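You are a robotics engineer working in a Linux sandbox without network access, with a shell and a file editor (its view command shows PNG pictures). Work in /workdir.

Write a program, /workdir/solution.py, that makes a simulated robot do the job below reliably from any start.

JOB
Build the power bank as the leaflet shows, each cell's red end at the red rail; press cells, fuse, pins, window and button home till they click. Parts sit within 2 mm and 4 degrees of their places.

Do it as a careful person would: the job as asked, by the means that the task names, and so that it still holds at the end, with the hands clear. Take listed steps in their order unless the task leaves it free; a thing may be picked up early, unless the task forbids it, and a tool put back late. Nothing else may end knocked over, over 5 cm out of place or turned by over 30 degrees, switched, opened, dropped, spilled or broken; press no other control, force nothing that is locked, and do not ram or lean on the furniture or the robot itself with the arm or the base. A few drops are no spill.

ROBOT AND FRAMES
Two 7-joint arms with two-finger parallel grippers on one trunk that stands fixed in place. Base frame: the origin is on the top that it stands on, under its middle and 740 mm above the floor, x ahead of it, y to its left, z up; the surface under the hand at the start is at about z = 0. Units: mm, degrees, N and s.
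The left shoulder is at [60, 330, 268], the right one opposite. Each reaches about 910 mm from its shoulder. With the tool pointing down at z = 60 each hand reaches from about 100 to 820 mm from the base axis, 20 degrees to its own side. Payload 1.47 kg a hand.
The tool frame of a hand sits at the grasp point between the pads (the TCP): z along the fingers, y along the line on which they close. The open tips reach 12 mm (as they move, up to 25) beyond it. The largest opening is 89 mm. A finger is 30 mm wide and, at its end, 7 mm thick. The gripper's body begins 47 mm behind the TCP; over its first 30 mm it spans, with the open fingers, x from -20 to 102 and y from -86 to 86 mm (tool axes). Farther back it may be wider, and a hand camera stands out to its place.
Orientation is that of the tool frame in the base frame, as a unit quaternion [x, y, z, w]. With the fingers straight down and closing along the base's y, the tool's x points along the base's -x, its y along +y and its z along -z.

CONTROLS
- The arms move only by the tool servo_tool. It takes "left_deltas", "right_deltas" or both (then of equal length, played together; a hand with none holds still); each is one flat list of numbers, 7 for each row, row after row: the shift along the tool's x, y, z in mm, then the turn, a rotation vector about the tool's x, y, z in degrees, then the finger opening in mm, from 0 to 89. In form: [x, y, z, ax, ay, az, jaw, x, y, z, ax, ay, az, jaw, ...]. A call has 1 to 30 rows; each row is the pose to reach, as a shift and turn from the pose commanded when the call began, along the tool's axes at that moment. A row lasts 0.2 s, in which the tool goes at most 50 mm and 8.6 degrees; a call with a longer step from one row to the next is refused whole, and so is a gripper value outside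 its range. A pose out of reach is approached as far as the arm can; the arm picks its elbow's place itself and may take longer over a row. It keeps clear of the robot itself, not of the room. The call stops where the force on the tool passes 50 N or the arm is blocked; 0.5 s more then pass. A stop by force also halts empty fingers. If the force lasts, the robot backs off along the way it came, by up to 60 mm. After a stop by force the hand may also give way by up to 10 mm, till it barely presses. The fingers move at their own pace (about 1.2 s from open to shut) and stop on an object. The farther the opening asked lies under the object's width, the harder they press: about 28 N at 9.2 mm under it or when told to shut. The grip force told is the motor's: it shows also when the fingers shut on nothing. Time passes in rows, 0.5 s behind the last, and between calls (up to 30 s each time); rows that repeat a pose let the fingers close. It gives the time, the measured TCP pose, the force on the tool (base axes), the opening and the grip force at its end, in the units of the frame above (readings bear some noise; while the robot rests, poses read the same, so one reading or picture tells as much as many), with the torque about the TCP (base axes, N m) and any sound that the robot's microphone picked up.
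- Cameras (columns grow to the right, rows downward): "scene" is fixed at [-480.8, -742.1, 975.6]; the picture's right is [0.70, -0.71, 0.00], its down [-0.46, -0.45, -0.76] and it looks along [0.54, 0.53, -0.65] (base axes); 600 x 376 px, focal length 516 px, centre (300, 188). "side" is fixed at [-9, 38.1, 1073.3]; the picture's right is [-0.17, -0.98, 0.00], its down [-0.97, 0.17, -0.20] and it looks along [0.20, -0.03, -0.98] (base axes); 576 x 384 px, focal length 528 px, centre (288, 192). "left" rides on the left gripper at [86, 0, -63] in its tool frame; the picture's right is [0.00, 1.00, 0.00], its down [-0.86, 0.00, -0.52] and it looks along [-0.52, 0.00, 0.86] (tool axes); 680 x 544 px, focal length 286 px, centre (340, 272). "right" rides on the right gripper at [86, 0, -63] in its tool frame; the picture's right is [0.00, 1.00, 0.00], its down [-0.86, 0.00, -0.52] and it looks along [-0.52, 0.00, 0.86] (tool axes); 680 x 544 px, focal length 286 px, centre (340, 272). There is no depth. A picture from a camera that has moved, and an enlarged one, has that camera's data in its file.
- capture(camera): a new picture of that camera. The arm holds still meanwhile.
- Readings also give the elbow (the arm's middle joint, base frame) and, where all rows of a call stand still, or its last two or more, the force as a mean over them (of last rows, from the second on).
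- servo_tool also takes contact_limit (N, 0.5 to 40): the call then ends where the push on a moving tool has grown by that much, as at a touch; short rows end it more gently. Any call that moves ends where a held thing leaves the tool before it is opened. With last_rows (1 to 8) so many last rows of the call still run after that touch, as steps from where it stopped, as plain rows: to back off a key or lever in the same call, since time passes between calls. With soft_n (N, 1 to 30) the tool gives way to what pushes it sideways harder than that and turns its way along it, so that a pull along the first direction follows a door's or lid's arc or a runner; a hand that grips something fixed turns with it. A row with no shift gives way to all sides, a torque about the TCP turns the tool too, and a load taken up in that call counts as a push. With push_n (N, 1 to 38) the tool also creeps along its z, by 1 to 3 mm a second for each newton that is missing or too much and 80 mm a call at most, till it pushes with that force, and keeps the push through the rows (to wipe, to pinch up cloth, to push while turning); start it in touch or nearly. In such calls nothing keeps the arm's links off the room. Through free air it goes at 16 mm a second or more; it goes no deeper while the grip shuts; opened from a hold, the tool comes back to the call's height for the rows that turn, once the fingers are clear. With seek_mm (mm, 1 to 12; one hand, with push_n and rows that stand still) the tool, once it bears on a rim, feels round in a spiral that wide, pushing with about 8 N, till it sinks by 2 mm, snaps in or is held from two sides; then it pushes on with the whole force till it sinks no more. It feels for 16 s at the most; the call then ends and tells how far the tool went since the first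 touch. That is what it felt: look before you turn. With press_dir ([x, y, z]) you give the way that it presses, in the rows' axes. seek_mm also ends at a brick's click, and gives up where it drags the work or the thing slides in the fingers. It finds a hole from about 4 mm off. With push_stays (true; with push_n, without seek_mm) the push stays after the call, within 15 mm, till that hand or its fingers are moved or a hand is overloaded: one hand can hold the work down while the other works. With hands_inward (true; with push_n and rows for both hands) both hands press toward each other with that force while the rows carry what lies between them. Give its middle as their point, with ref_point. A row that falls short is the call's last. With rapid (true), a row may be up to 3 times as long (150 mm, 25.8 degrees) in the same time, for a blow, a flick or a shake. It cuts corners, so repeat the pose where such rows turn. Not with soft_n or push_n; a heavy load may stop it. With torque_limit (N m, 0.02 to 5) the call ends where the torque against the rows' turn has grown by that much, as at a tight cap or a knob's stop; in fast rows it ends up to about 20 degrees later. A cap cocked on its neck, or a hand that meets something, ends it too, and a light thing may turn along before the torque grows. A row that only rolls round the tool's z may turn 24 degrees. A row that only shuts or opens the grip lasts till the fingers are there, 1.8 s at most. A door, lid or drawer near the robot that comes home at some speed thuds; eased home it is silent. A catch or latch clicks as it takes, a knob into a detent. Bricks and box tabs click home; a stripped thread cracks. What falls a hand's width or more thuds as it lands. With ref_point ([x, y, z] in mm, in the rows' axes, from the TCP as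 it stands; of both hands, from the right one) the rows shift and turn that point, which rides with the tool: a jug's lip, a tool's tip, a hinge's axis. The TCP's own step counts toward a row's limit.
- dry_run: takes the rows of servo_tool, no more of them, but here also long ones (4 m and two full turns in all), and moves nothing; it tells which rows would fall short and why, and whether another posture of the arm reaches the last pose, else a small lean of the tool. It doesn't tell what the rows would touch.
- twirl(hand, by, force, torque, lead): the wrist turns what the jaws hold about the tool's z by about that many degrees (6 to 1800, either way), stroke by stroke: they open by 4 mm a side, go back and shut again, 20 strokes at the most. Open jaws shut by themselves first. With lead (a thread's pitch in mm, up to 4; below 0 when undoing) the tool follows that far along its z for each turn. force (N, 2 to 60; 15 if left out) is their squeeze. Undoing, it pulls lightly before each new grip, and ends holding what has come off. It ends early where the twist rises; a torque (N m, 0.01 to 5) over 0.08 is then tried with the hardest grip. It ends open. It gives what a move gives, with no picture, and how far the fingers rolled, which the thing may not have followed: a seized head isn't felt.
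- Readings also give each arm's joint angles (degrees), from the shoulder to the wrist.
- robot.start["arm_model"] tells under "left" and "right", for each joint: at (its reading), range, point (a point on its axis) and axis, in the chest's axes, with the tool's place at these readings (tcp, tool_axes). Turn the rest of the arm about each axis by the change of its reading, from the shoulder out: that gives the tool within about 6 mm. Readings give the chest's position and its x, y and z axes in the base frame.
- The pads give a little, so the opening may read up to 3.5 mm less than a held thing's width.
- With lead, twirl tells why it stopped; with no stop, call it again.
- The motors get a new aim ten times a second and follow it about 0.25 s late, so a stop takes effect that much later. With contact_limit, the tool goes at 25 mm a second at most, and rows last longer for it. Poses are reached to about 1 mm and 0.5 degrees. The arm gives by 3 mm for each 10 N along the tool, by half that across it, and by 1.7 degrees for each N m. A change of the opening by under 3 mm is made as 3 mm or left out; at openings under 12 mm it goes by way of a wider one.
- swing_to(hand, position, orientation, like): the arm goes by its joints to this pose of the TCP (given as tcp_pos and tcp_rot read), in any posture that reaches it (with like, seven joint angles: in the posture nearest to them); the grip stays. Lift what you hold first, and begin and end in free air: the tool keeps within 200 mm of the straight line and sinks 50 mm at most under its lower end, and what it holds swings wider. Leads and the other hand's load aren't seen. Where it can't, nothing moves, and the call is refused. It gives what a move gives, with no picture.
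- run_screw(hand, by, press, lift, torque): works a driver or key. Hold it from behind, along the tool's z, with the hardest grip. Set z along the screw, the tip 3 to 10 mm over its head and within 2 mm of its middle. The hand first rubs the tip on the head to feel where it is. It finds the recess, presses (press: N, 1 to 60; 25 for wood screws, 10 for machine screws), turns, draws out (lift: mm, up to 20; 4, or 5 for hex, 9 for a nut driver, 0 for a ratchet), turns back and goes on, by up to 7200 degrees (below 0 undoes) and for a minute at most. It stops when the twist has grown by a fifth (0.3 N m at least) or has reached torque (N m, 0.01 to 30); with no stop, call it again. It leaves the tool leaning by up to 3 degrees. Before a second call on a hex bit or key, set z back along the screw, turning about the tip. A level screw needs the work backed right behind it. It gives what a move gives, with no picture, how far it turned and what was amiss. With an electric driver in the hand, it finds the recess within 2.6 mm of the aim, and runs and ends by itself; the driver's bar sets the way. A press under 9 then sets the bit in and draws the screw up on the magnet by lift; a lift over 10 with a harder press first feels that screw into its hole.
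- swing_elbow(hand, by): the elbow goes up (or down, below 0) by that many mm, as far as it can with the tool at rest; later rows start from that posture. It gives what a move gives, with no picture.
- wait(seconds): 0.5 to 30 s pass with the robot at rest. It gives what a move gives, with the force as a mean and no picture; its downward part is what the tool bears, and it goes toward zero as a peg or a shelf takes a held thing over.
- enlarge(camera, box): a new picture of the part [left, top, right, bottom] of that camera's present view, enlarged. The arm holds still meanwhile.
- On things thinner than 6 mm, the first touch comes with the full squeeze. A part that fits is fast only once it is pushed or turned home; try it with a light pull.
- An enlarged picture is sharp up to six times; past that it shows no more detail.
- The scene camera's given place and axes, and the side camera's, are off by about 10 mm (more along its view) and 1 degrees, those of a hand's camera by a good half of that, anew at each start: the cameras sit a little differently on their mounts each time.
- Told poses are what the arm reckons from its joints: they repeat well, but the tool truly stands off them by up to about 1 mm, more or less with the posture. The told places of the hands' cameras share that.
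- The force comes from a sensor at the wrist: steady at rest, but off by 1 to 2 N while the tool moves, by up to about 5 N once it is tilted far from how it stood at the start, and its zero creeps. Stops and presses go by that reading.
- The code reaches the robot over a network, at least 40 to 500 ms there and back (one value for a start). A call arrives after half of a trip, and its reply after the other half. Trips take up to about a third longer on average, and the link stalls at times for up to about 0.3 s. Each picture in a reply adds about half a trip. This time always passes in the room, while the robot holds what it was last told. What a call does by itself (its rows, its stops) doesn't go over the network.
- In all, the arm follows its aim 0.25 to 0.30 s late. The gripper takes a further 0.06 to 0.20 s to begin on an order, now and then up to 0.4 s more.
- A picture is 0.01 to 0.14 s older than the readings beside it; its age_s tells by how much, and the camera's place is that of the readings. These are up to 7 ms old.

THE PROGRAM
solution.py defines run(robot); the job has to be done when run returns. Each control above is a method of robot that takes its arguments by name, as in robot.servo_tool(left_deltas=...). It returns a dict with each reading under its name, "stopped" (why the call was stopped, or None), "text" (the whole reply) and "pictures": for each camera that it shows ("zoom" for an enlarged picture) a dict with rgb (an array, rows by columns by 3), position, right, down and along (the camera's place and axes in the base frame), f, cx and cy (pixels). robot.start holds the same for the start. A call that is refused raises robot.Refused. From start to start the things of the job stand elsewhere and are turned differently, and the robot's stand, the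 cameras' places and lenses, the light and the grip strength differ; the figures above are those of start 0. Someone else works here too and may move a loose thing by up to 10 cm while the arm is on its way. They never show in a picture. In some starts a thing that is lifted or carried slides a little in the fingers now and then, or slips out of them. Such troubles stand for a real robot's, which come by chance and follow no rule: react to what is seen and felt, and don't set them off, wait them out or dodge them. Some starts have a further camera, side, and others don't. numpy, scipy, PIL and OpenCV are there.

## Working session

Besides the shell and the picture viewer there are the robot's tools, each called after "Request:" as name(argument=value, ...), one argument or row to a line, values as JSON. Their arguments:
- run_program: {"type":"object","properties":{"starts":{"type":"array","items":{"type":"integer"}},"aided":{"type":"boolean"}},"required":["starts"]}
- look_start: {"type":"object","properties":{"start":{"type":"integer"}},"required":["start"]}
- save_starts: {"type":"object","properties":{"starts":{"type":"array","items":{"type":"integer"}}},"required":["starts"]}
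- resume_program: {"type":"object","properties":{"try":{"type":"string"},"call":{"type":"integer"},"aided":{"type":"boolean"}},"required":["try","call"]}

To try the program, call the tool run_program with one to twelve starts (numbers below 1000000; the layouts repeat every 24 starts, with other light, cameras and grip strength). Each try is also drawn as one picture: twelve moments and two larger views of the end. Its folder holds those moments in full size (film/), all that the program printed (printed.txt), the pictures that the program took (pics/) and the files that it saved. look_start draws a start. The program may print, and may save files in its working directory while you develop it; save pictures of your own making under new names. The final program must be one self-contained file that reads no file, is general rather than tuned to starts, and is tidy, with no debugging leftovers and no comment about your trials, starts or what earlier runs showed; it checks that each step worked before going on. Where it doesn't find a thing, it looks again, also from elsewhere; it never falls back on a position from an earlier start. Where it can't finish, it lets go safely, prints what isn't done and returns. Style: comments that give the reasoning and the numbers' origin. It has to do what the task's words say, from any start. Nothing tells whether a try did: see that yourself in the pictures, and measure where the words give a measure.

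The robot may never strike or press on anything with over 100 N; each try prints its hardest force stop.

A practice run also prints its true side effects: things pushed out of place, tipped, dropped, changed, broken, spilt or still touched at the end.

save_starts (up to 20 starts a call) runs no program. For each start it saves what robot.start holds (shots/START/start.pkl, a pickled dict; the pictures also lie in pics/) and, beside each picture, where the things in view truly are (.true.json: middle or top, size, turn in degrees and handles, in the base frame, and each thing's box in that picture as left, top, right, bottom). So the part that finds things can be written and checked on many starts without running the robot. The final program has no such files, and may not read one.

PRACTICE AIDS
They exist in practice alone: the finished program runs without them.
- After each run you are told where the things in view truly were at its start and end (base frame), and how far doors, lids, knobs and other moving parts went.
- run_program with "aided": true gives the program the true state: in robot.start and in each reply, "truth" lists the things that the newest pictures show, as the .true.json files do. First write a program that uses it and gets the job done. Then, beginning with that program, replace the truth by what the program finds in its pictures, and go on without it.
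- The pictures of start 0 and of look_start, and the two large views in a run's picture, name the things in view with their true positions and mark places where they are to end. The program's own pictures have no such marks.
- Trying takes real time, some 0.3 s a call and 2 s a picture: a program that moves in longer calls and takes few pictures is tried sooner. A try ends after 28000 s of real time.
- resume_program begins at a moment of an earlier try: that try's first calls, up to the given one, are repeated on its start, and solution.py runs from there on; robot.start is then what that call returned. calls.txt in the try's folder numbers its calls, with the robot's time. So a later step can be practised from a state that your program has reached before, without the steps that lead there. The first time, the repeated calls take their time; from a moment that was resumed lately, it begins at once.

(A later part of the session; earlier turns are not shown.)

```bash
cd /workdir; ls; wc -l dev/*.py; cat dev/mk.py; cat dev/ed.py
```

```text
dev
dev_bak1
pics
runs
shots
solution.py
start0
truth.py
   403 dev/arm.py
    45 dev/ba.py
    24 dev/ba2.py
    37 dev/base.py
     7 dev/build.py
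    31 dev/col.py
    21 dev/drift.py
    37 dev/drive.py
    53 dev/dry.py
    51 dev/dv.py
     8 dev/ed.py
   110 dev/eye.py
    26 dev/fake.py
   265 dev/find.py
    11 dev/geo.py
   190 dev/grip.py
    14 dev/hs.py
   658 dev/job.py
   168 dev/kin.py
    18 dev/lay.py
    22 dev/m2.py
    11 dev/m3.py
    24 dev/m4.py
     6 dev/m5.py
    37 dev/m6.py
    15 dev/m7.py
    20 dev/m8.py
    25 dev/m9.py
    24 dev/m_case.py
    42 dev/m_fing.py
    19 dev/m_joint.py
    36 dev/m_parts.py
    56 dev/meas.py
    12 dev/mk.py
     6 dev/mkx.py
     8 dev/mo.py
    12 dev/mont.py
    38 dev/ov.py
    15 dev/park.py
    13 dev/r1.py
    95 dev/shapes.py
    22 dev/sm.py
    14 dev/t1.py
    17 dev/t2.py
    23 dev/tf.py
    18 dev/tg.py
    25 dev/util.py
    13 dev/vf.py
   372 dev/vis.py
    24 dev/wm.py
    39 dev/x1.py
    33 dev/x2.py
    25 dev/x3.py
    37 dev/x4.py
    13 dev/x5.py
  3388 total
# mk.py [stop] [checkpoint file]
import sys,re,pickle
out=''
for f in 'kin vis arm shapes eye find grip job util drive'.split():
    out+=re.sub(r'#IMPORTS.*?#END\n','',open(f'/workdir/dev/{f}.py').read(),flags=re.S)+'\n\n'
if len(sys.argv)>1: out=out.replace('STOP = 99','STOP = '+sys.argv[1])
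if len(sys.argv)>2:
    ck=pickle.load(open(sys.argv[2],'rb')); print('resume at call',ck['calls'],'step',ck['k'])
    import numpy as np
    for p in ck['start']['pictures'].values(): p['rgb']=np.zeros((544,680,0),np.uint8)
    out=out.replace('RESUME = None','RESUME = '+repr(pickle.dumps(ck)))
open('/workdir/solution.py','w').write(out)
def sub(f,*pairs):
    f='/workdir/dev/'+f; s=open(f).read()
    for a,b in zip(pairs[::2],pairs[1::2]):
        assert s.count(a)==1,(f,a,s.count(a)); s=s.replace(a,b)
    open(f,'w').write(s)
def between(f,start,end,new):
    f='/workdir/dev/'+f; s=open(f).read(); assert s.count(start)==1,(start,s.count(start)); i=s.index(start); j=s.index(end,i+1) if end else len(s)
    open(f,'w').write(s[:i]+new+s[j:])
```

```bash
cd /workdir; cat dev/kin.py dev/arm.py
```

```text
import contextlib
import functools
from collections import namedtuple

import numpy as np
import cv2
from scipy.spatial.transform import Rotation

EX, EY, EZ = np.eye(3)


def unit(v):
    v = np.asarray(v, float)
    return v / np.maximum(np.linalg.norm(v, axis=-1, keepdims=True), 1e-12)


def turn(axis, degrees):
    return Rotation.from_rotvec(unit(axis) * np.radians(degrees)).as_matrix()


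def pose(R=None, p=(0, 0, 0)):
    T = np.eye(4)
    if R is not None:
        T[:3, :3] = R
    T[:3, 3] = p
    return T


def shift(x=0.0, y=0.0, z=0.0):
    return pose(None, (x, y, z))


def spin(axis, degrees):
    return pose(turn(axis, degrees))


def inv(T):
    return pose(T[:3, :3].T, -T[:3, :3].T @ T[:3, 3])


def apply(T, points):
    return np.asarray(points, float) @ T[:3, :3].T + T[:3, 3]


def around(points, margin):
    """The points, each moved by this margin to all six sides."""
    return np.vstack([points + d for d in margin * np.vstack([np.eye(3), -np.eye(3)])])


def frame(x, z, p=(0, 0, 0)):
    """The pose with that z axis and an x axis as near to x as can be."""
    z = unit(z)
    y = unit(np.cross(z, x))
    return pose(np.column_stack([np.cross(y, z), y, z]), p)


def down(yaw=0.0, tilt=0.0):
    """Tool axes with the fingers down. At yaw 0 the camera is on the robot's side; a tilt above 0 raises it."""
    return turn(EZ, yaw) @ np.diag([-1.0, 1.0, -1.0]) @ turn(EY, tilt)


def between(A, B, share):
    """The pose that far along the straight way from A to B."""
    twist = Rotation.from_matrix(A[:3, :3].T @ B[:3, :3]).as_rotvec()
    return pose(A[:3, :3] @ Rotation.from_rotvec(twist * share).as_matrix(), A[:3, 3] + (B[:3, 3] - A[:3, 3]) * share)


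def distance(A, B):
    return float(np.linalg.norm(A[:3, 3] - B[:3, 3]))


def angle_between(Ra, Rb):
    return np.degrees(np.arccos(np.clip((np.trace(Ra[:3, :3].T @ Rb[:3, :3]) - 1) / 2, -1, 1)))


class Chain:
    """One arm's kinematics from robot.start['arm_model'], for many postures at once."""

    def __init__(self, start, name):
        model = start['arm_model'][name]
        chest = np.array(start['chest position'], float)
        self.side = 1.0 if name == 'left' else -1.0
        self.at = np.array(model['at'], float)
        self.low, self.high = np.array(model['range'], float).T
        self.points = np.array(model['point'], float) + chest
        self.axes = unit(model['axis'])
        self.tcp = np.array(model['tcp'], float) + chest
        self.tool = Rotation.from_matrix(np.array(model['tool_axes'], float).T).as_matrix()
        self.skew = np.array([np.cross(np.eye(3), a) for a in self.axes])

    def forward(self, Q):
        Q = np.atleast_2d(Q)
        angle = np.radians(Q - self.at)
        R = np.tile(np.eye(3), (len(Q), 1, 1))
        t = np.zeros((len(Q), 3))
        P, A = np.empty((2, len(Q), 7, 3))
        for i in range(7):
            P[:, i], A[:, i] = R @ self.points[i] + t, R @ self.axes[i]
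            K, a = self.skew[i], angle[:, i, None, None]
            R = R @ (np.eye(3) + np.sin(a) * K + (1 - np.cos(a)) * (K @ K))
            t = P[:, i] - R @ self.points[i]
        return P, A, R @ self.tcp + t, R @ self.tool

    def pose_of(self, q):
        _, _, p, R = self.forward(q)
        return pose(R[0], p[0])

    def solve(self, T, seeds, rounds=40, margin=4.0):
        """Damped least squares from each seed; returns the postures and which of them reach T (one pose or one each)."""
        Q = np.array(np.atleast_2d(seeds), float)
        T = np.broadcast_to(T, (len(Q), 4, 4))
        for _ in range(rounds):
            P, A, p, R = self.forward(Q)
            twist = Rotation.from_matrix(T[:, :3, :3] @ R.transpose(0, 2, 1)).as_rotvec()
            error = np.hstack([T[:, :3, 3] - p, 200 * twist])       # 200 mm weigh as much as a radian
            size = np.linalg.norm(error, axis=1)
            if size.max() < 0.3:
                break
            J = np.concatenate([np.cross(A, p[:, None] - P), 200 * A], axis=2).transpose(0, 2, 1)
            for _ in range(2):                                      # a joint at its limit is left out
                step = (J.transpose(0, 2, 1) @ np.linalg.solve(J @ J.transpose(0, 2, 1) + 60 * np.eye(6), error[..., None]))[..., 0]
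                held = ((Q <= self.low + margin) & (step < 0)) | ((Q >= self.high - margin) & (step > 0))
                if not held.any():
                    break
                J = J * ~held[:, None, :]
            step = np.degrees(step)
            step *= np.minimum(1, 25 / np.maximum(np.abs(step).max(axis=1, keepdims=True), 1e-9))
            Q = np.clip(Q + step, self.low + margin, self.high - margin)
        return Q, size < 1.0

    def spheres(self, Q, gap=89.0, load=()):
        """Centres (postures, spheres, 3) and radii of spheres that cover the arm and its load, and each one's link."""
        P, A, p, R = self.forward(Q)
        shoulder, elbow, wrist, flange = P[:, 1], P[:, 3], P[:, 4], P[:, 6]
        up = unit(P[:, 2] - shoulder)
        fore = A[:, 4] * np.sign(np.sum(A[:, 4] * (wrist - elbow), axis=1, keepdims=True))
        knee = wrist - 342.5 * fore
        s2, s4, s6 = -self.side * A[:, 1], self.side * A[:, 3], self.side * A[:, 5]
        x, y, z = R[:, :, 0], R[:, :, 1], R[:, :, 2]
        wide = 22 + gap / 2
        links = [(0, shoulder * (1, 1, 0.1), shoulder * (1, 1, 0.1), 62, 1),
                 (0, shoulder * (1, 1, 0.26), shoulder, 52, 5),
                 (1, shoulder + 50 * s2, shoulder + 100 * s2, 50, 2),
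                 (1, shoulder + 100 * s2 + 45 * up, shoulder + 90 * s2 + 100 * up, 52, 2),
                 (2, shoulder + 45 * s2 + 130 * up, shoulder + 160 * up, 48, 2),
                 (2, shoulder + 210 * up, P[:, 2], 47, 3),
                 (3, elbow, elbow + 90 * s4, 45, 3),
                 (3, (elbow + knee) / 2 + 90 * s4 + 25 * fore, knee + 85 * s4 + 85 * fore, 45, 3),
                 (4, knee + 40 * s4 + 105 * fore, knee + 115 * fore, 46, 2),
                 (4, knee + 150 * fore, knee + 190 * fore, 44, 2),
                 (5, wrist + 45 * s6 - 115 * fore, wrist + 85 * s6 - 60 * fore, 32, 2),
                 (5, wrist + 75 * s6, wrist - 10 * s6, 43, 3),
                 (6, (wrist + flange) / 2 - 50 * z, flange - 125 * z, 44, 2),
                 (6, flange - 85 * z, flange, 43, 3),
                 (7, p - 115 * z, p - 90 * z, 42, 2),
                 (7, p - 100 * z - 35 * x, p - 100 * z + 55 * x, 24, 2),
                 (7, p - 63 * z + 86 * x, p - 63 * z + 86 * x, 24, 1),
                 (7, p - 55 * z - wide * y, p - 55 * z + wide * y, 24, 3),
                 (8, p - 20 * z - (wide - 10) * y, p - 20 * z + (wide - 10) * y, 22, 2),
                 (8, p + 8 * z - (wide - 18) * y, p + 8 * z + (wide - 18) * y, 17, 2)]
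        links += [(8, p + R @ centre, p + R @ centre, radius, 1) for centre, radius in load]
        centres, radii, link = [], [], []
        for k, a, b, r, n in links:
            for t in np.linspace(0, 1, n):
                centres.append(a + (b - a) * t)
                radii.append(r)
                link.append(k)
        return np.stack(centres, axis=1), np.array(radii, float), np.array(link)
#IMPORTS
from vis import *
#END

# The room, as the arms' spheres may use it. The left forearm starts almost against the side wall.
SIDE_WALL_Y, BACK_WALL_X = 492.0, 635.0
SHELF_X, SHELF_Z = 415.0, 640.0
LEAFLET_FOOT_X, LEAFLET_LEAN, LEAFLET_TOP = 412.0, 0.55, 280.0
LEAFLET_Y = (-420.0, 240.0)
FIXTURES = [((0, 0, 0), (0, 0, 60), 52), ((-80, 0, 105), (55, 0, 105), 36), ((-10, 0, 110), (-330, 0, 900), 28),
            ((-300, -70, 900), (-300, 70, 900), 90), ((380, -570, 10), (330, -640, 10), 110)]    # mast, its head, cloth
# Parked, an arm is clear of the work, and its shoulder's bulge is turned away so that the other can reach past its foot.
PARKED = {'left': (115, 40, -120, 130, 10, 55, 0), 'right': (45, -35, -70, 120, -25, 80, 0)}
BERTH = 9.0                                                         # the robot stops this much farther from itself than we do from walls
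CLUTTER_TOP = 48.0                                                  # nothing on the table, the built bank too, is higher


class Failed(Exception):
    """A step that didn't work."""


class NoWay(Failed):
    """An arm can't get there."""


class Refusal(Failed):
    """The robot has refused a call, and has not moved."""


def to_segment(points, a, b):
    a, b = np.asarray(a, float), np.asarray(b, float)
    t = np.clip((points - a) @ (b - a) / max((b - a) @ (b - a), 1e-9), 0, 1)
    return np.linalg.norm(points - a - t[..., None] * (b - a), axis=-1)


class Arm:
    """One arm: what it reads, where it has room, and how it gets there."""

    def __init__(self, rig, name):
        self.rig, self.name = rig, name
        self.chain = Chain(rig.robot.start, name)
        self.other = None
        self.jaw = 89.0
        self.load = []                                              # spheres round what the hand holds, in the tool frame
        self.aim = self.T                                           # the pose last commanded
        self.parked = False
        self.refused = []                                           # the swings that the robot would not make on this trip
        self.random = np.random.default_rng(1)
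        self.learn()

    def read(self, what):
        return np.array(self.rig.reply[f'{self.name}_{what}'], float)

    @property
    def T(self):
        return pose(Rotation.from_quat(self.read('tcp_rot')).as_matrix(), self.read('tcp_pos'))

    @property
    def q(self):
        return self.read('joint angles')

    @property
    def gap(self):
        return float(self.read('finger_gap'))

    @property
    def span(self):
        """How wide the fingers stand or are about to."""
        return max(self.jaw, self.gap)

    def clearance(self, Q, floor=None, other=None, near=False, jaw=None):
        """The least room in mm that each posture leaves. The hand counts against the table only if a floor height is
        given, and not against the other hand if near. other: the other arm's posture, or False to leave it out.
        jaw: the opening, if not the present one."""
        C, r, link = self.chain.spheres(Q, self.span if jaw is None else jaw, self.load)
        x, y, z = C[..., 0], C[..., 1], C[..., 2]
        hand = link >= 7
        leaflet = np.maximum.reduce([(LEAFLET_FOOT_X + LEAFLET_LEAN * z - x) / np.hypot(1, LEAFLET_LEAN),
                                     z - LEAFLET_TOP, LEAFLET_Y[0] - y, y - LEAFLET_Y[1]])
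        shelf = np.hypot(np.maximum(SHELF_X - x, 0), np.maximum(SHELF_Z - z, 0))
        table = np.where(hand, 1e3 if floor is None else z - floor + 15, z - 35)
        if floor is None:
            leaflet = np.where(link == 8, 1e3, leaflet + 15 * hand)
        room = [SIDE_WALL_Y - y, BACK_WALL_X - x, leaflet, shelf, table]
        room += [to_segment(C, a, b) - radius for a, b, radius in FIXTURES]
        least = (np.minimum.reduce(room) - r)[:, link > 0].min(axis=1)
        i, j = np.nonzero((link[:, None] - link >= 3) & (link != 5) | (link[:, None] >= 7) & (link == 5))
        berth = self.rig.berth * (link[j] <= 1)
        least = np.minimum(least, (np.linalg.norm(C[:, i] - C[:, j], axis=2) - r[i] - r[j] - berth).min(axis=1))
        if other is not False:
            D, s, their = self.other.chain.spheres(self.other.q if other is None else other, self.other.span, self.other.load)
            apart = np.sqrt(np.maximum((C ** 2).sum(2)[..., None] + (D[0] ** 2).sum(1) - 2 * C @ D[0].T, 0)) - r[:, None] - s
            apart -= self.rig.berth * ((link[:, None] < 7) | (their < 7))
            if near:
                apart[:, (link[:, None] >= 7) & (their >= 7) & ((link[:, None] == 8) | (their == 8))] = 1e3
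            least = np.minimum(least, apart.min(axis=(1, 2)))
        return least

    def strain(self, Q, **how):
        """What speaks against each posture: little room, a joint near its end, a stretched elbow, a straight wrist, or an
        upright upper arm with the elbow's axis across the shoulder's. There the servo would throw the arm about."""
        room = self.clearance(Q, **how)
        slack = np.minimum(Q - self.chain.low, self.chain.high - Q).min(axis=1)
        cost = 3 * np.maximum(40 - room, 0) + 3 * np.maximum(20 - slack, 0) + 2 * np.maximum(35 - Q[:, 3], 0)
        knot = np.hypot(Q[:, 1], np.abs(Q[:, 2]) - 90)
        cost += 1.5 * np.maximum(20 - Q[:, 5], 0) + 3 * np.maximum(30 - knot, 0)
        return np.where((room > 8) & (Q[:, 5] > 0) & (knot > 15), cost, np.inf)

    def learn(self, n=5000):
        """Gather postures with room all round, with the tool over the table and pointing down or up to 60 degrees off."""
        draw = self.random.uniform
        z = unit(np.column_stack([draw(-1.2, 1.2, (n, 2)) * draw(0, 1, (n, 1)) ** 0.5, -np.ones(n)]))
        T = np.array([frame(x, z, p) for x, z, p in zip(draw(-1, 1, (n, 3)), z, draw((60, -480, 20), (470, 470, 330), (n, 3)))])
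        seeds = draw((-90, -70, -120, 50, -170, 0, -90), (140, 80, 120, 170, 170, 140, 90), (n, 7))
        Q, _ = self.chain.solve(T, seeds, rounds=25, margin=10)
        self.known = Q[(np.concatenate([self.clearance(part, other=False) for part in np.array_split(Q, 10)]) > 10) & (Q[:, 5] > 0)]
        self.known[:, 6] = 0

    def seeds(self, poses, n):
        """For each pose n known postures that come near it, with the last joint rolled to suit."""
        _, A, p, R = self.chain.forward(self.known)
        off = np.linalg.norm(poses[:, None, :3, 3] - p, axis=2) + 200 * np.linalg.norm(poses[:, None, :3, 2] - R[:, :, 2], axis=2)
        near = np.argsort(off * self.random.uniform(1, 1.8, off.shape), axis=1)[:, :n]
        x = np.einsum('knij,ki->knj', R[near], poses[:, :3, 0])
        Q = self.known[near]
        Q[..., 6] = np.degrees(np.arctan2(x[..., 1], x[..., 0])) * np.sign(A[0, 6] @ R[0, :, 2])
        return Q.reshape(-1, 7)

    def postures(self, options, tries=16, start=None, **how):
        """For several runs of poses: the postures at a run's first pose from which the tool can be servoed through the
        rest, best first, as (costs, which run, postures). start: the posture that the arm comes from."""
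        options = np.asarray(options)
        start = self.q if start is None else start
        run = np.repeat(np.arange(len(options)), tries)
        seeds = self.seeds(options[:, -1], tries)
        seeds[::tries] = start
        Q, ok = self.chain.solve(options[run, -1], seeds, rounds=25, margin=7)
        Q, run, cost = Q[ok], run[ok], np.zeros(ok.sum())
        for k in reversed(range(options.shape[1])):
            if len(Q):
                before = Q
                Q, ok = self.chain.solve(options[run, k], Q, rounds=15)
                cost = np.maximum(cost, self.strain(Q, **how))
                ok &= (np.abs(Q - before).max(axis=1) < 45) & np.isfinite(cost)
                Q, run, cost = Q[ok], run[ok], cost[ok]
        cost = cost + np.abs(Q - start) @ (1, 1, 0.7, 1, 0.6, 0.6, 0.25) / 6
        order = np.argsort(cost)
        return cost[order], run[order], Q[order]

    def swingable(self, Q):
        """Whether swing_to will keep to each posture: it looks for another where the hand is high, a joint is near its
        end, the wrist is nearly straight, or the upper arm is upright, leans far out or far back under an open elbow."""
        Q = np.atleast_2d(Q)
        slack = np.minimum(Q - self.chain.low, self.chain.high - Q).min(axis=1)
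        return ((self.chain.forward(Q)[2][:, 2] < 390) & (slack > 15) & (Q[:, 5] > 25) & (np.abs(np.abs(Q[:, 1]) - 50) < 40)
                & (Q[:, 1] > np.minimum(-55, 89 - Q[:, 3])))

    def strays(self, q):
        """The posture and those that swing_to may take for it: it moves the elbow's circle by up to 8 degrees."""
        P, A, p, _ = self.chain.forward(q)
        idle = np.linalg.svd(np.hstack([np.cross(A[0], p - P[0]), 200 * A[0]]).T)[2][-1]
        return q + np.outer((0, -8, 8), idle / np.abs(idle).max())

    def free(self, a, b, floor=CLUTTER_TOP + 8):
        """Whether a swing from a to b has room. A start that is tighter than asked may be left, but not made tighter."""
        t = np.linspace(0, np.abs(b - a).max(), int(np.abs(b - a).max() / 4) + 2)
        for end, need in zip(self.strays(b), (14, 5, 5)):
            room = self.clearance(np.linspace(a, end, len(t)), floor)
            if (room < np.minimum(need, room[0] - 2 + 0.1 * t)).any():
                return False
        return self.stations(a, b) is not None

    def stations(self, a, b):
        """Where to halt on the joint-straight way from a to b so that the tool stays near a straight line in between,
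        as swing_to asks; None if a halt would fall on a posture that it doesn't keep to."""
        Q = np.linspace(a, b, 25)
        p, fit_to_halt, at, halts = self.chain.forward(Q)[2], self.swingable(Q), 0, []
        while at < 24:
            at = next((k for k in range(24, at, -1) if fit_to_halt[k] and to_segment(p[at:k + 1], p[at], p[k]).max() < 150
                       and p[at:k + 1, 2].min() > min(p[at, 2], p[k, 2]) - 30
                       and all(np.abs(Q[[at, k]] - ends).max() > 0.3 * np.ptp(ends, axis=0).max() for ends in self.refused)), None)
            if at is None:
                return None
            halts.append(Q[at])
        return halts

    def route(self, goal):
        """Postures to go through, joint-straight, from here to the goal: two trees of random steps grown till they meet."""
        start = self.q
        if self.free(start, goal):
            return [goal]
        trees = [[(start, None)], [(goal, None)]]
        for k in range(900):
            grown, facing = trees[k % 2], trees[1 - k % 2]
            aim = start + (goal - start) * self.random.random() + self.random.normal(0, 8 + k / 8, 7)
            i = int(np.argmin([np.linalg.norm(q - aim) for q, _ in grown]))
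            q = grown[i][0] + (aim - grown[i][0]) * min(1, 60 / np.linalg.norm(aim - grown[i][0]))
            if not self.swingable(q)[0] or self.clearance(q, CLUTTER_TOP + 8)[0] < 14 or not self.free(grown[i][0], q):
                continue
            grown.append((q, i))
            j = int(np.argmin([np.linalg.norm(p - q) for p, _ in facing]))
            if not self.free(*(q, facing[j][0])[::1 if k % 2 == 0 else -1]):
                continue
            halves = []
            for tree, i in zip(trees, (len(grown) - 1, j) if k % 2 == 0 else (j, len(grown) - 1)):
                halves.append([])
                while i is not None:
                    halves[-1].append(tree[i][0])
                    i = tree[i][1]
            path, short = halves[0][::-1] + halves[1], []
            while len(path) > 1:
                i = next((i for i in range(len(path) - 1, 1, -1) if self.free(path[0], path[i])), 1)
                path = path[i:]
                short.append(path[0])
            return short
        return None

    def swing(self, q):
        """Swing to q; whether the arm got to that very posture."""
        aim = self.chain.pose_of(q)
        self.parked = False
        q0 = self.q  #DEV
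        try:
            reply = self.rig.call('swing_to', hand=self.name, position=aim[:3, 3].tolist(),
                                  orientation=Rotation.from_matrix(aim[:3, :3]).as_quat().tolist(), like=q.tolist())
        except Refusal:
            print('SWING REFUSED', self.name, q0.round(1).tolist(), q.round(1).tolist(), self.other.q.tolist(), self.jaw, self.other.jaw)  #DEV
            self.refused.append(np.array([self.q, q]))
            return False
        self.aim = self.T
        SWINGS.append((self.name, q0, q, self.q, self.other.q, self.jaw, self.other.jaw))  #DEV
        if np.abs(self.q - q).max() > 8: print('SWING OFF', self.name, np.round(q), self.q - np.round(q))  #DEV
        if reply['stopped']:
            raise Failed(f"the {self.name} arm was stopped: {reply['stopped']}")
        return np.abs(self.q - q).max() < 10

    def servo(self, poses, jaw=None, bearing=False, **options):
        """Go through these poses. Rows count from the pose last commanded, which is never told: it is reckoned from the
        readings, which scatter round it by 0.3 mm, unless the hand is bearing on something."""
        if jaw is not None:
            self.jaw = float(np.clip(jaw, 0, 89))
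        back, rows = inv(self.aim), []
        for T in poses:
            step = back @ T
            rows += [*step[:3, 3], *Rotation.from_matrix(step[:3, :3]).as_rotvec(degrees=True), self.jaw]
        self.parked = self.parked and distance(poses[-1], self.aim) < 1
        reply = self.rig.call('servo_tool', **{self.name + '_deltas': [float(v) for v in rows]}, **options)
        astray = reply['stopped'] or not bearing and (distance(poses[-1], self.T) > 1.2 or angle_between(poses[-1], self.T) > 0.7)
        self.aim = between(poses[-1], self.T, 1 if astray else 0 if bearing else 0.3)
        return reply

    def steps(self, A, B, step):
        n = int(np.clip(np.ceil(max(distance(A, B) / step, angle_between(A, B) / 7)), 1, 30))
        return [between(A, B, k / n) for k in range(1, n + 1)]

    def line(self, T, jaw=None, step=25.0, **options):
        return self.servo(self.steps(self.aim, T, step), jaw, **options)

    def set_jaw(self, jaw):
        return self.servo([self.aim], jaw, bearing=True)

    def open_wide(self):
        """Open the fingers as far as there is room for them: they hide least from the camera then."""
        need = min(5, self.clearance(self.q)[0] - 1)
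        jaw = next((jaw for jaw in (89, 65, 45) if self.clearance(self.q, jaw=jaw)[0] > need), 0)
        if jaw > self.jaw:
            self.set_jaw(jaw)

    def foresee(self, poses, q=None):
        """The postures that servoing through these poses leads to, as far as it gets, and whether it gets through.
        The servo moves the joints as little as it can."""
        Q, A = ([self.q], self.aim) if q is None else ([q], self.chain.pose_of(q))
        for B in poses:
            for T in self.steps(A, B, 30):
                q, ok = self.chain.solve(T, Q[-1], rounds=8)
                if not ok[0] or np.abs(q[0] - Q[-1]).max() > 20:
                    return np.array(Q), False
                Q.append(q[0])
            A = B
        return np.array(Q), True

    def ease(self, q):
        """A posture fit for swinging that the servo links with q by a straight line, or None."""
        T = self.chain.pose_of(q)
        T = T @ spin(EZ, np.clip(q[6], -150, 150) - q[6])
        for spot, lean in (((330, 150, 200), 0), ((450, 70, 270), 0), ((400, 250, 220), 0), ((260, 60, 200), 0), ((330, 150, 200), 1)):
            axes = T if lean else frame(T[:3, 0] - 0.5 * T[:3, 2] * np.sign(T[2, 0]), -EZ)
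            way, _ = self.foresee([pose(axes[:3, :3], np.multiply(spot, (1, self.chain.side, 1)))], q)
            room = self.clearance(way)
            for k in np.nonzero(self.swingable(way) & (np.minimum.accumulate(room) > min(8, room[0] - 2)))[0]:
                if (self.clearance(self.strays(way[k]), CLUTTER_TOP + 8) > (16, 8, 8)).all():
                    return way[k]
        return None

    def lowest(self, T):
        """The height of the lowest point of the fingers and their load, with the tool at T."""
        spheres = [((x, y * (self.span / 2 + 7), tip_reach(self.span)), 0) for x in (-16, 16) for y in (-1, 1)] + self.load
        return min(apply(T, centre)[2] - radius for centre, radius in spheres)

    def glide(self, poses, limit=np.inf, **how):
        """Servo straight to the first of these poses, if all the way through the rest stays under that strain."""
        way, through = self.foresee(poses)
        strain, room = self.strain(way, **how), self.clearance(way, **how)
        tight = strain >= limit + 30
        leaving = np.logical_and.accumulate(tight & (room > min(room[0] - 3, 8)))          # a tight start may be left
        if not through or strain[-1] >= limit or (tight & ~leaving).any():
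            return False
        if distance(self.aim, poses[0]) > 0.5 or angle_between(self.aim, poses[0]) > 0.3:
            if self.line(poses[0], step=30)['stopped']:
                raise Failed(f"the {self.name} arm was stopped on its way: {self.rig.reply['stopped']}")
        return True

    def swing_near(self, q):
        """Swing to q, or to a posture near it from which the servo can go on. False if there is no way."""
        goal, out = self.ease(q), self.ease(self.q)
        if goal is None:
            return False
        if out is not None and not self.free(self.q, goal):
            self.glide([self.chain.pose_of(out)])
        self.refused = []
        for _ in range(6):                                          # after a refusal or another posture: plan anew from there
            path = self.route(goal)
            if path is None:
                return False
            halts = [halt for a, b in zip([self.q, *path], path) for halt in self.stations(a, b) or [b]]
            if all(self.swing(halt) for halt in halts) or distance(self.T, self.chain.pose_of(goal)) < 10 and not self.refused:
                return True
        return False

    def travel(self, poses, **how):
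        """Bring the tool to the first of these poses, in a posture from which it can be servoed through the rest: in a
        straight line where that leaves room, else by the joints."""
        self.rise()
        if self.glide(poses, 25, **how):
            return
        _, _, Q = self.postures([poses], tries=40, **how)
        if len(Q) and self.glide(poses, self.strain(Q[:1], **how)[0] + 25, **how):
            return
        tried = []
        for q in Q:
            if len(tried) < 5 and all(np.abs(q - p).max() > 12 for p in tried):
                tried.append(q)
                if self.swing_near(q) and self.glide(poses, **how):
                    return
        if not self.glide(poses, **how):
            print('NOWAY', self.name, len(Q), len(tried), poses[0][:3, 3], poses[-1][:3, 3])  #DEV
            raise NoWay(f'there is no way for the {self.name} arm')

    def travel_any(self, runs, **how):
        """Travel to the first of these runs that there is a way to; returns its number."""
        for k, poses in enumerate(runs):
            with contextlib.suppress(NoWay):
                self.travel(poses, **how)
                return k
        raise NoWay(f'there is no way for the {self.name} arm')

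    def rise(self, height=CLUTTER_TOP + 12):
        """Lift the hand straight up till it is above everything on the table."""
        missing = height - self.lowest(self.aim)
        if missing > 1:
            self.line(shift(z=missing) @ self.aim)

    def park(self):
        if not self.parked:
            self.rise()
            goal = np.r_[PARKED[self.name][:6], np.clip(self.q[6], -140, 140)]
            if not self.swing_near(goal):
                self.travel([self.chain.pose_of(goal)])
                self.swing_near(goal)
            if np.abs(self.q - goal).max() > 8: print('PARK OFF', self.name, self.q - goal)  #DEV
            self.parked = True


def tip_reach(gap):
    """How far the finger tips reach beyond the TCP: they ride on 55 mm links, and reach 12 mm when wide open."""
    return np.sqrt(55.0 ** 2 - (gap / 2 - 9.035) ** 2) - 30.04


class Rig:
    """The robot with its two arms and its latest readings."""

    def __init__(self, robot, kind=Arm):
        self.robot, self.reply, self.clicks = robot, robot.start, 0
        self.berth, self.balks = BERTH, 0                           # balks: how often the robot has held an arm back from itself
        self.left, self.right = self.arms = kind(self, 'left'), kind(self, 'right')
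        self.left.other, self.right.other = self.right, self.left

    def call(self, control, **arguments):
        self.calls = getattr(self, 'calls', 0) + 1  #DEV
        try:
            reply = getattr(self.robot, control)(**arguments)
        except self.robot.Refused as refusal:
            raise Refusal(f'{control} was refused: {refusal}') from None
        self.clicks += sum(line.startswith('heard') and ('snap' in line or 'click' in line) for line in reply['text'].splitlines())
        if 'heard' in reply['text'] or reply['stopped'] and 'as was asked' not in reply['stopped']: print('   !!', self.calls, control, [l for l in reply['text'].splitlines() if l.startswith('heard')], reply['stopped'])  #DEV
        if 'would meet' in reply['text']:
            self.balks += 1
            self.berth += 4
            print('   !! would meet', self.calls, [(h.name, reply[h.name + '_joint angles'], h.clearance(np.array(reply[h.name + '_joint angles'])).round()) for h in self.arms], self.berth)  #DEV
        self.truth = reply.get('truth')  #DEV
        if 'left_tcp_pos' in reply:
            self.reply = reply
        return reply
```

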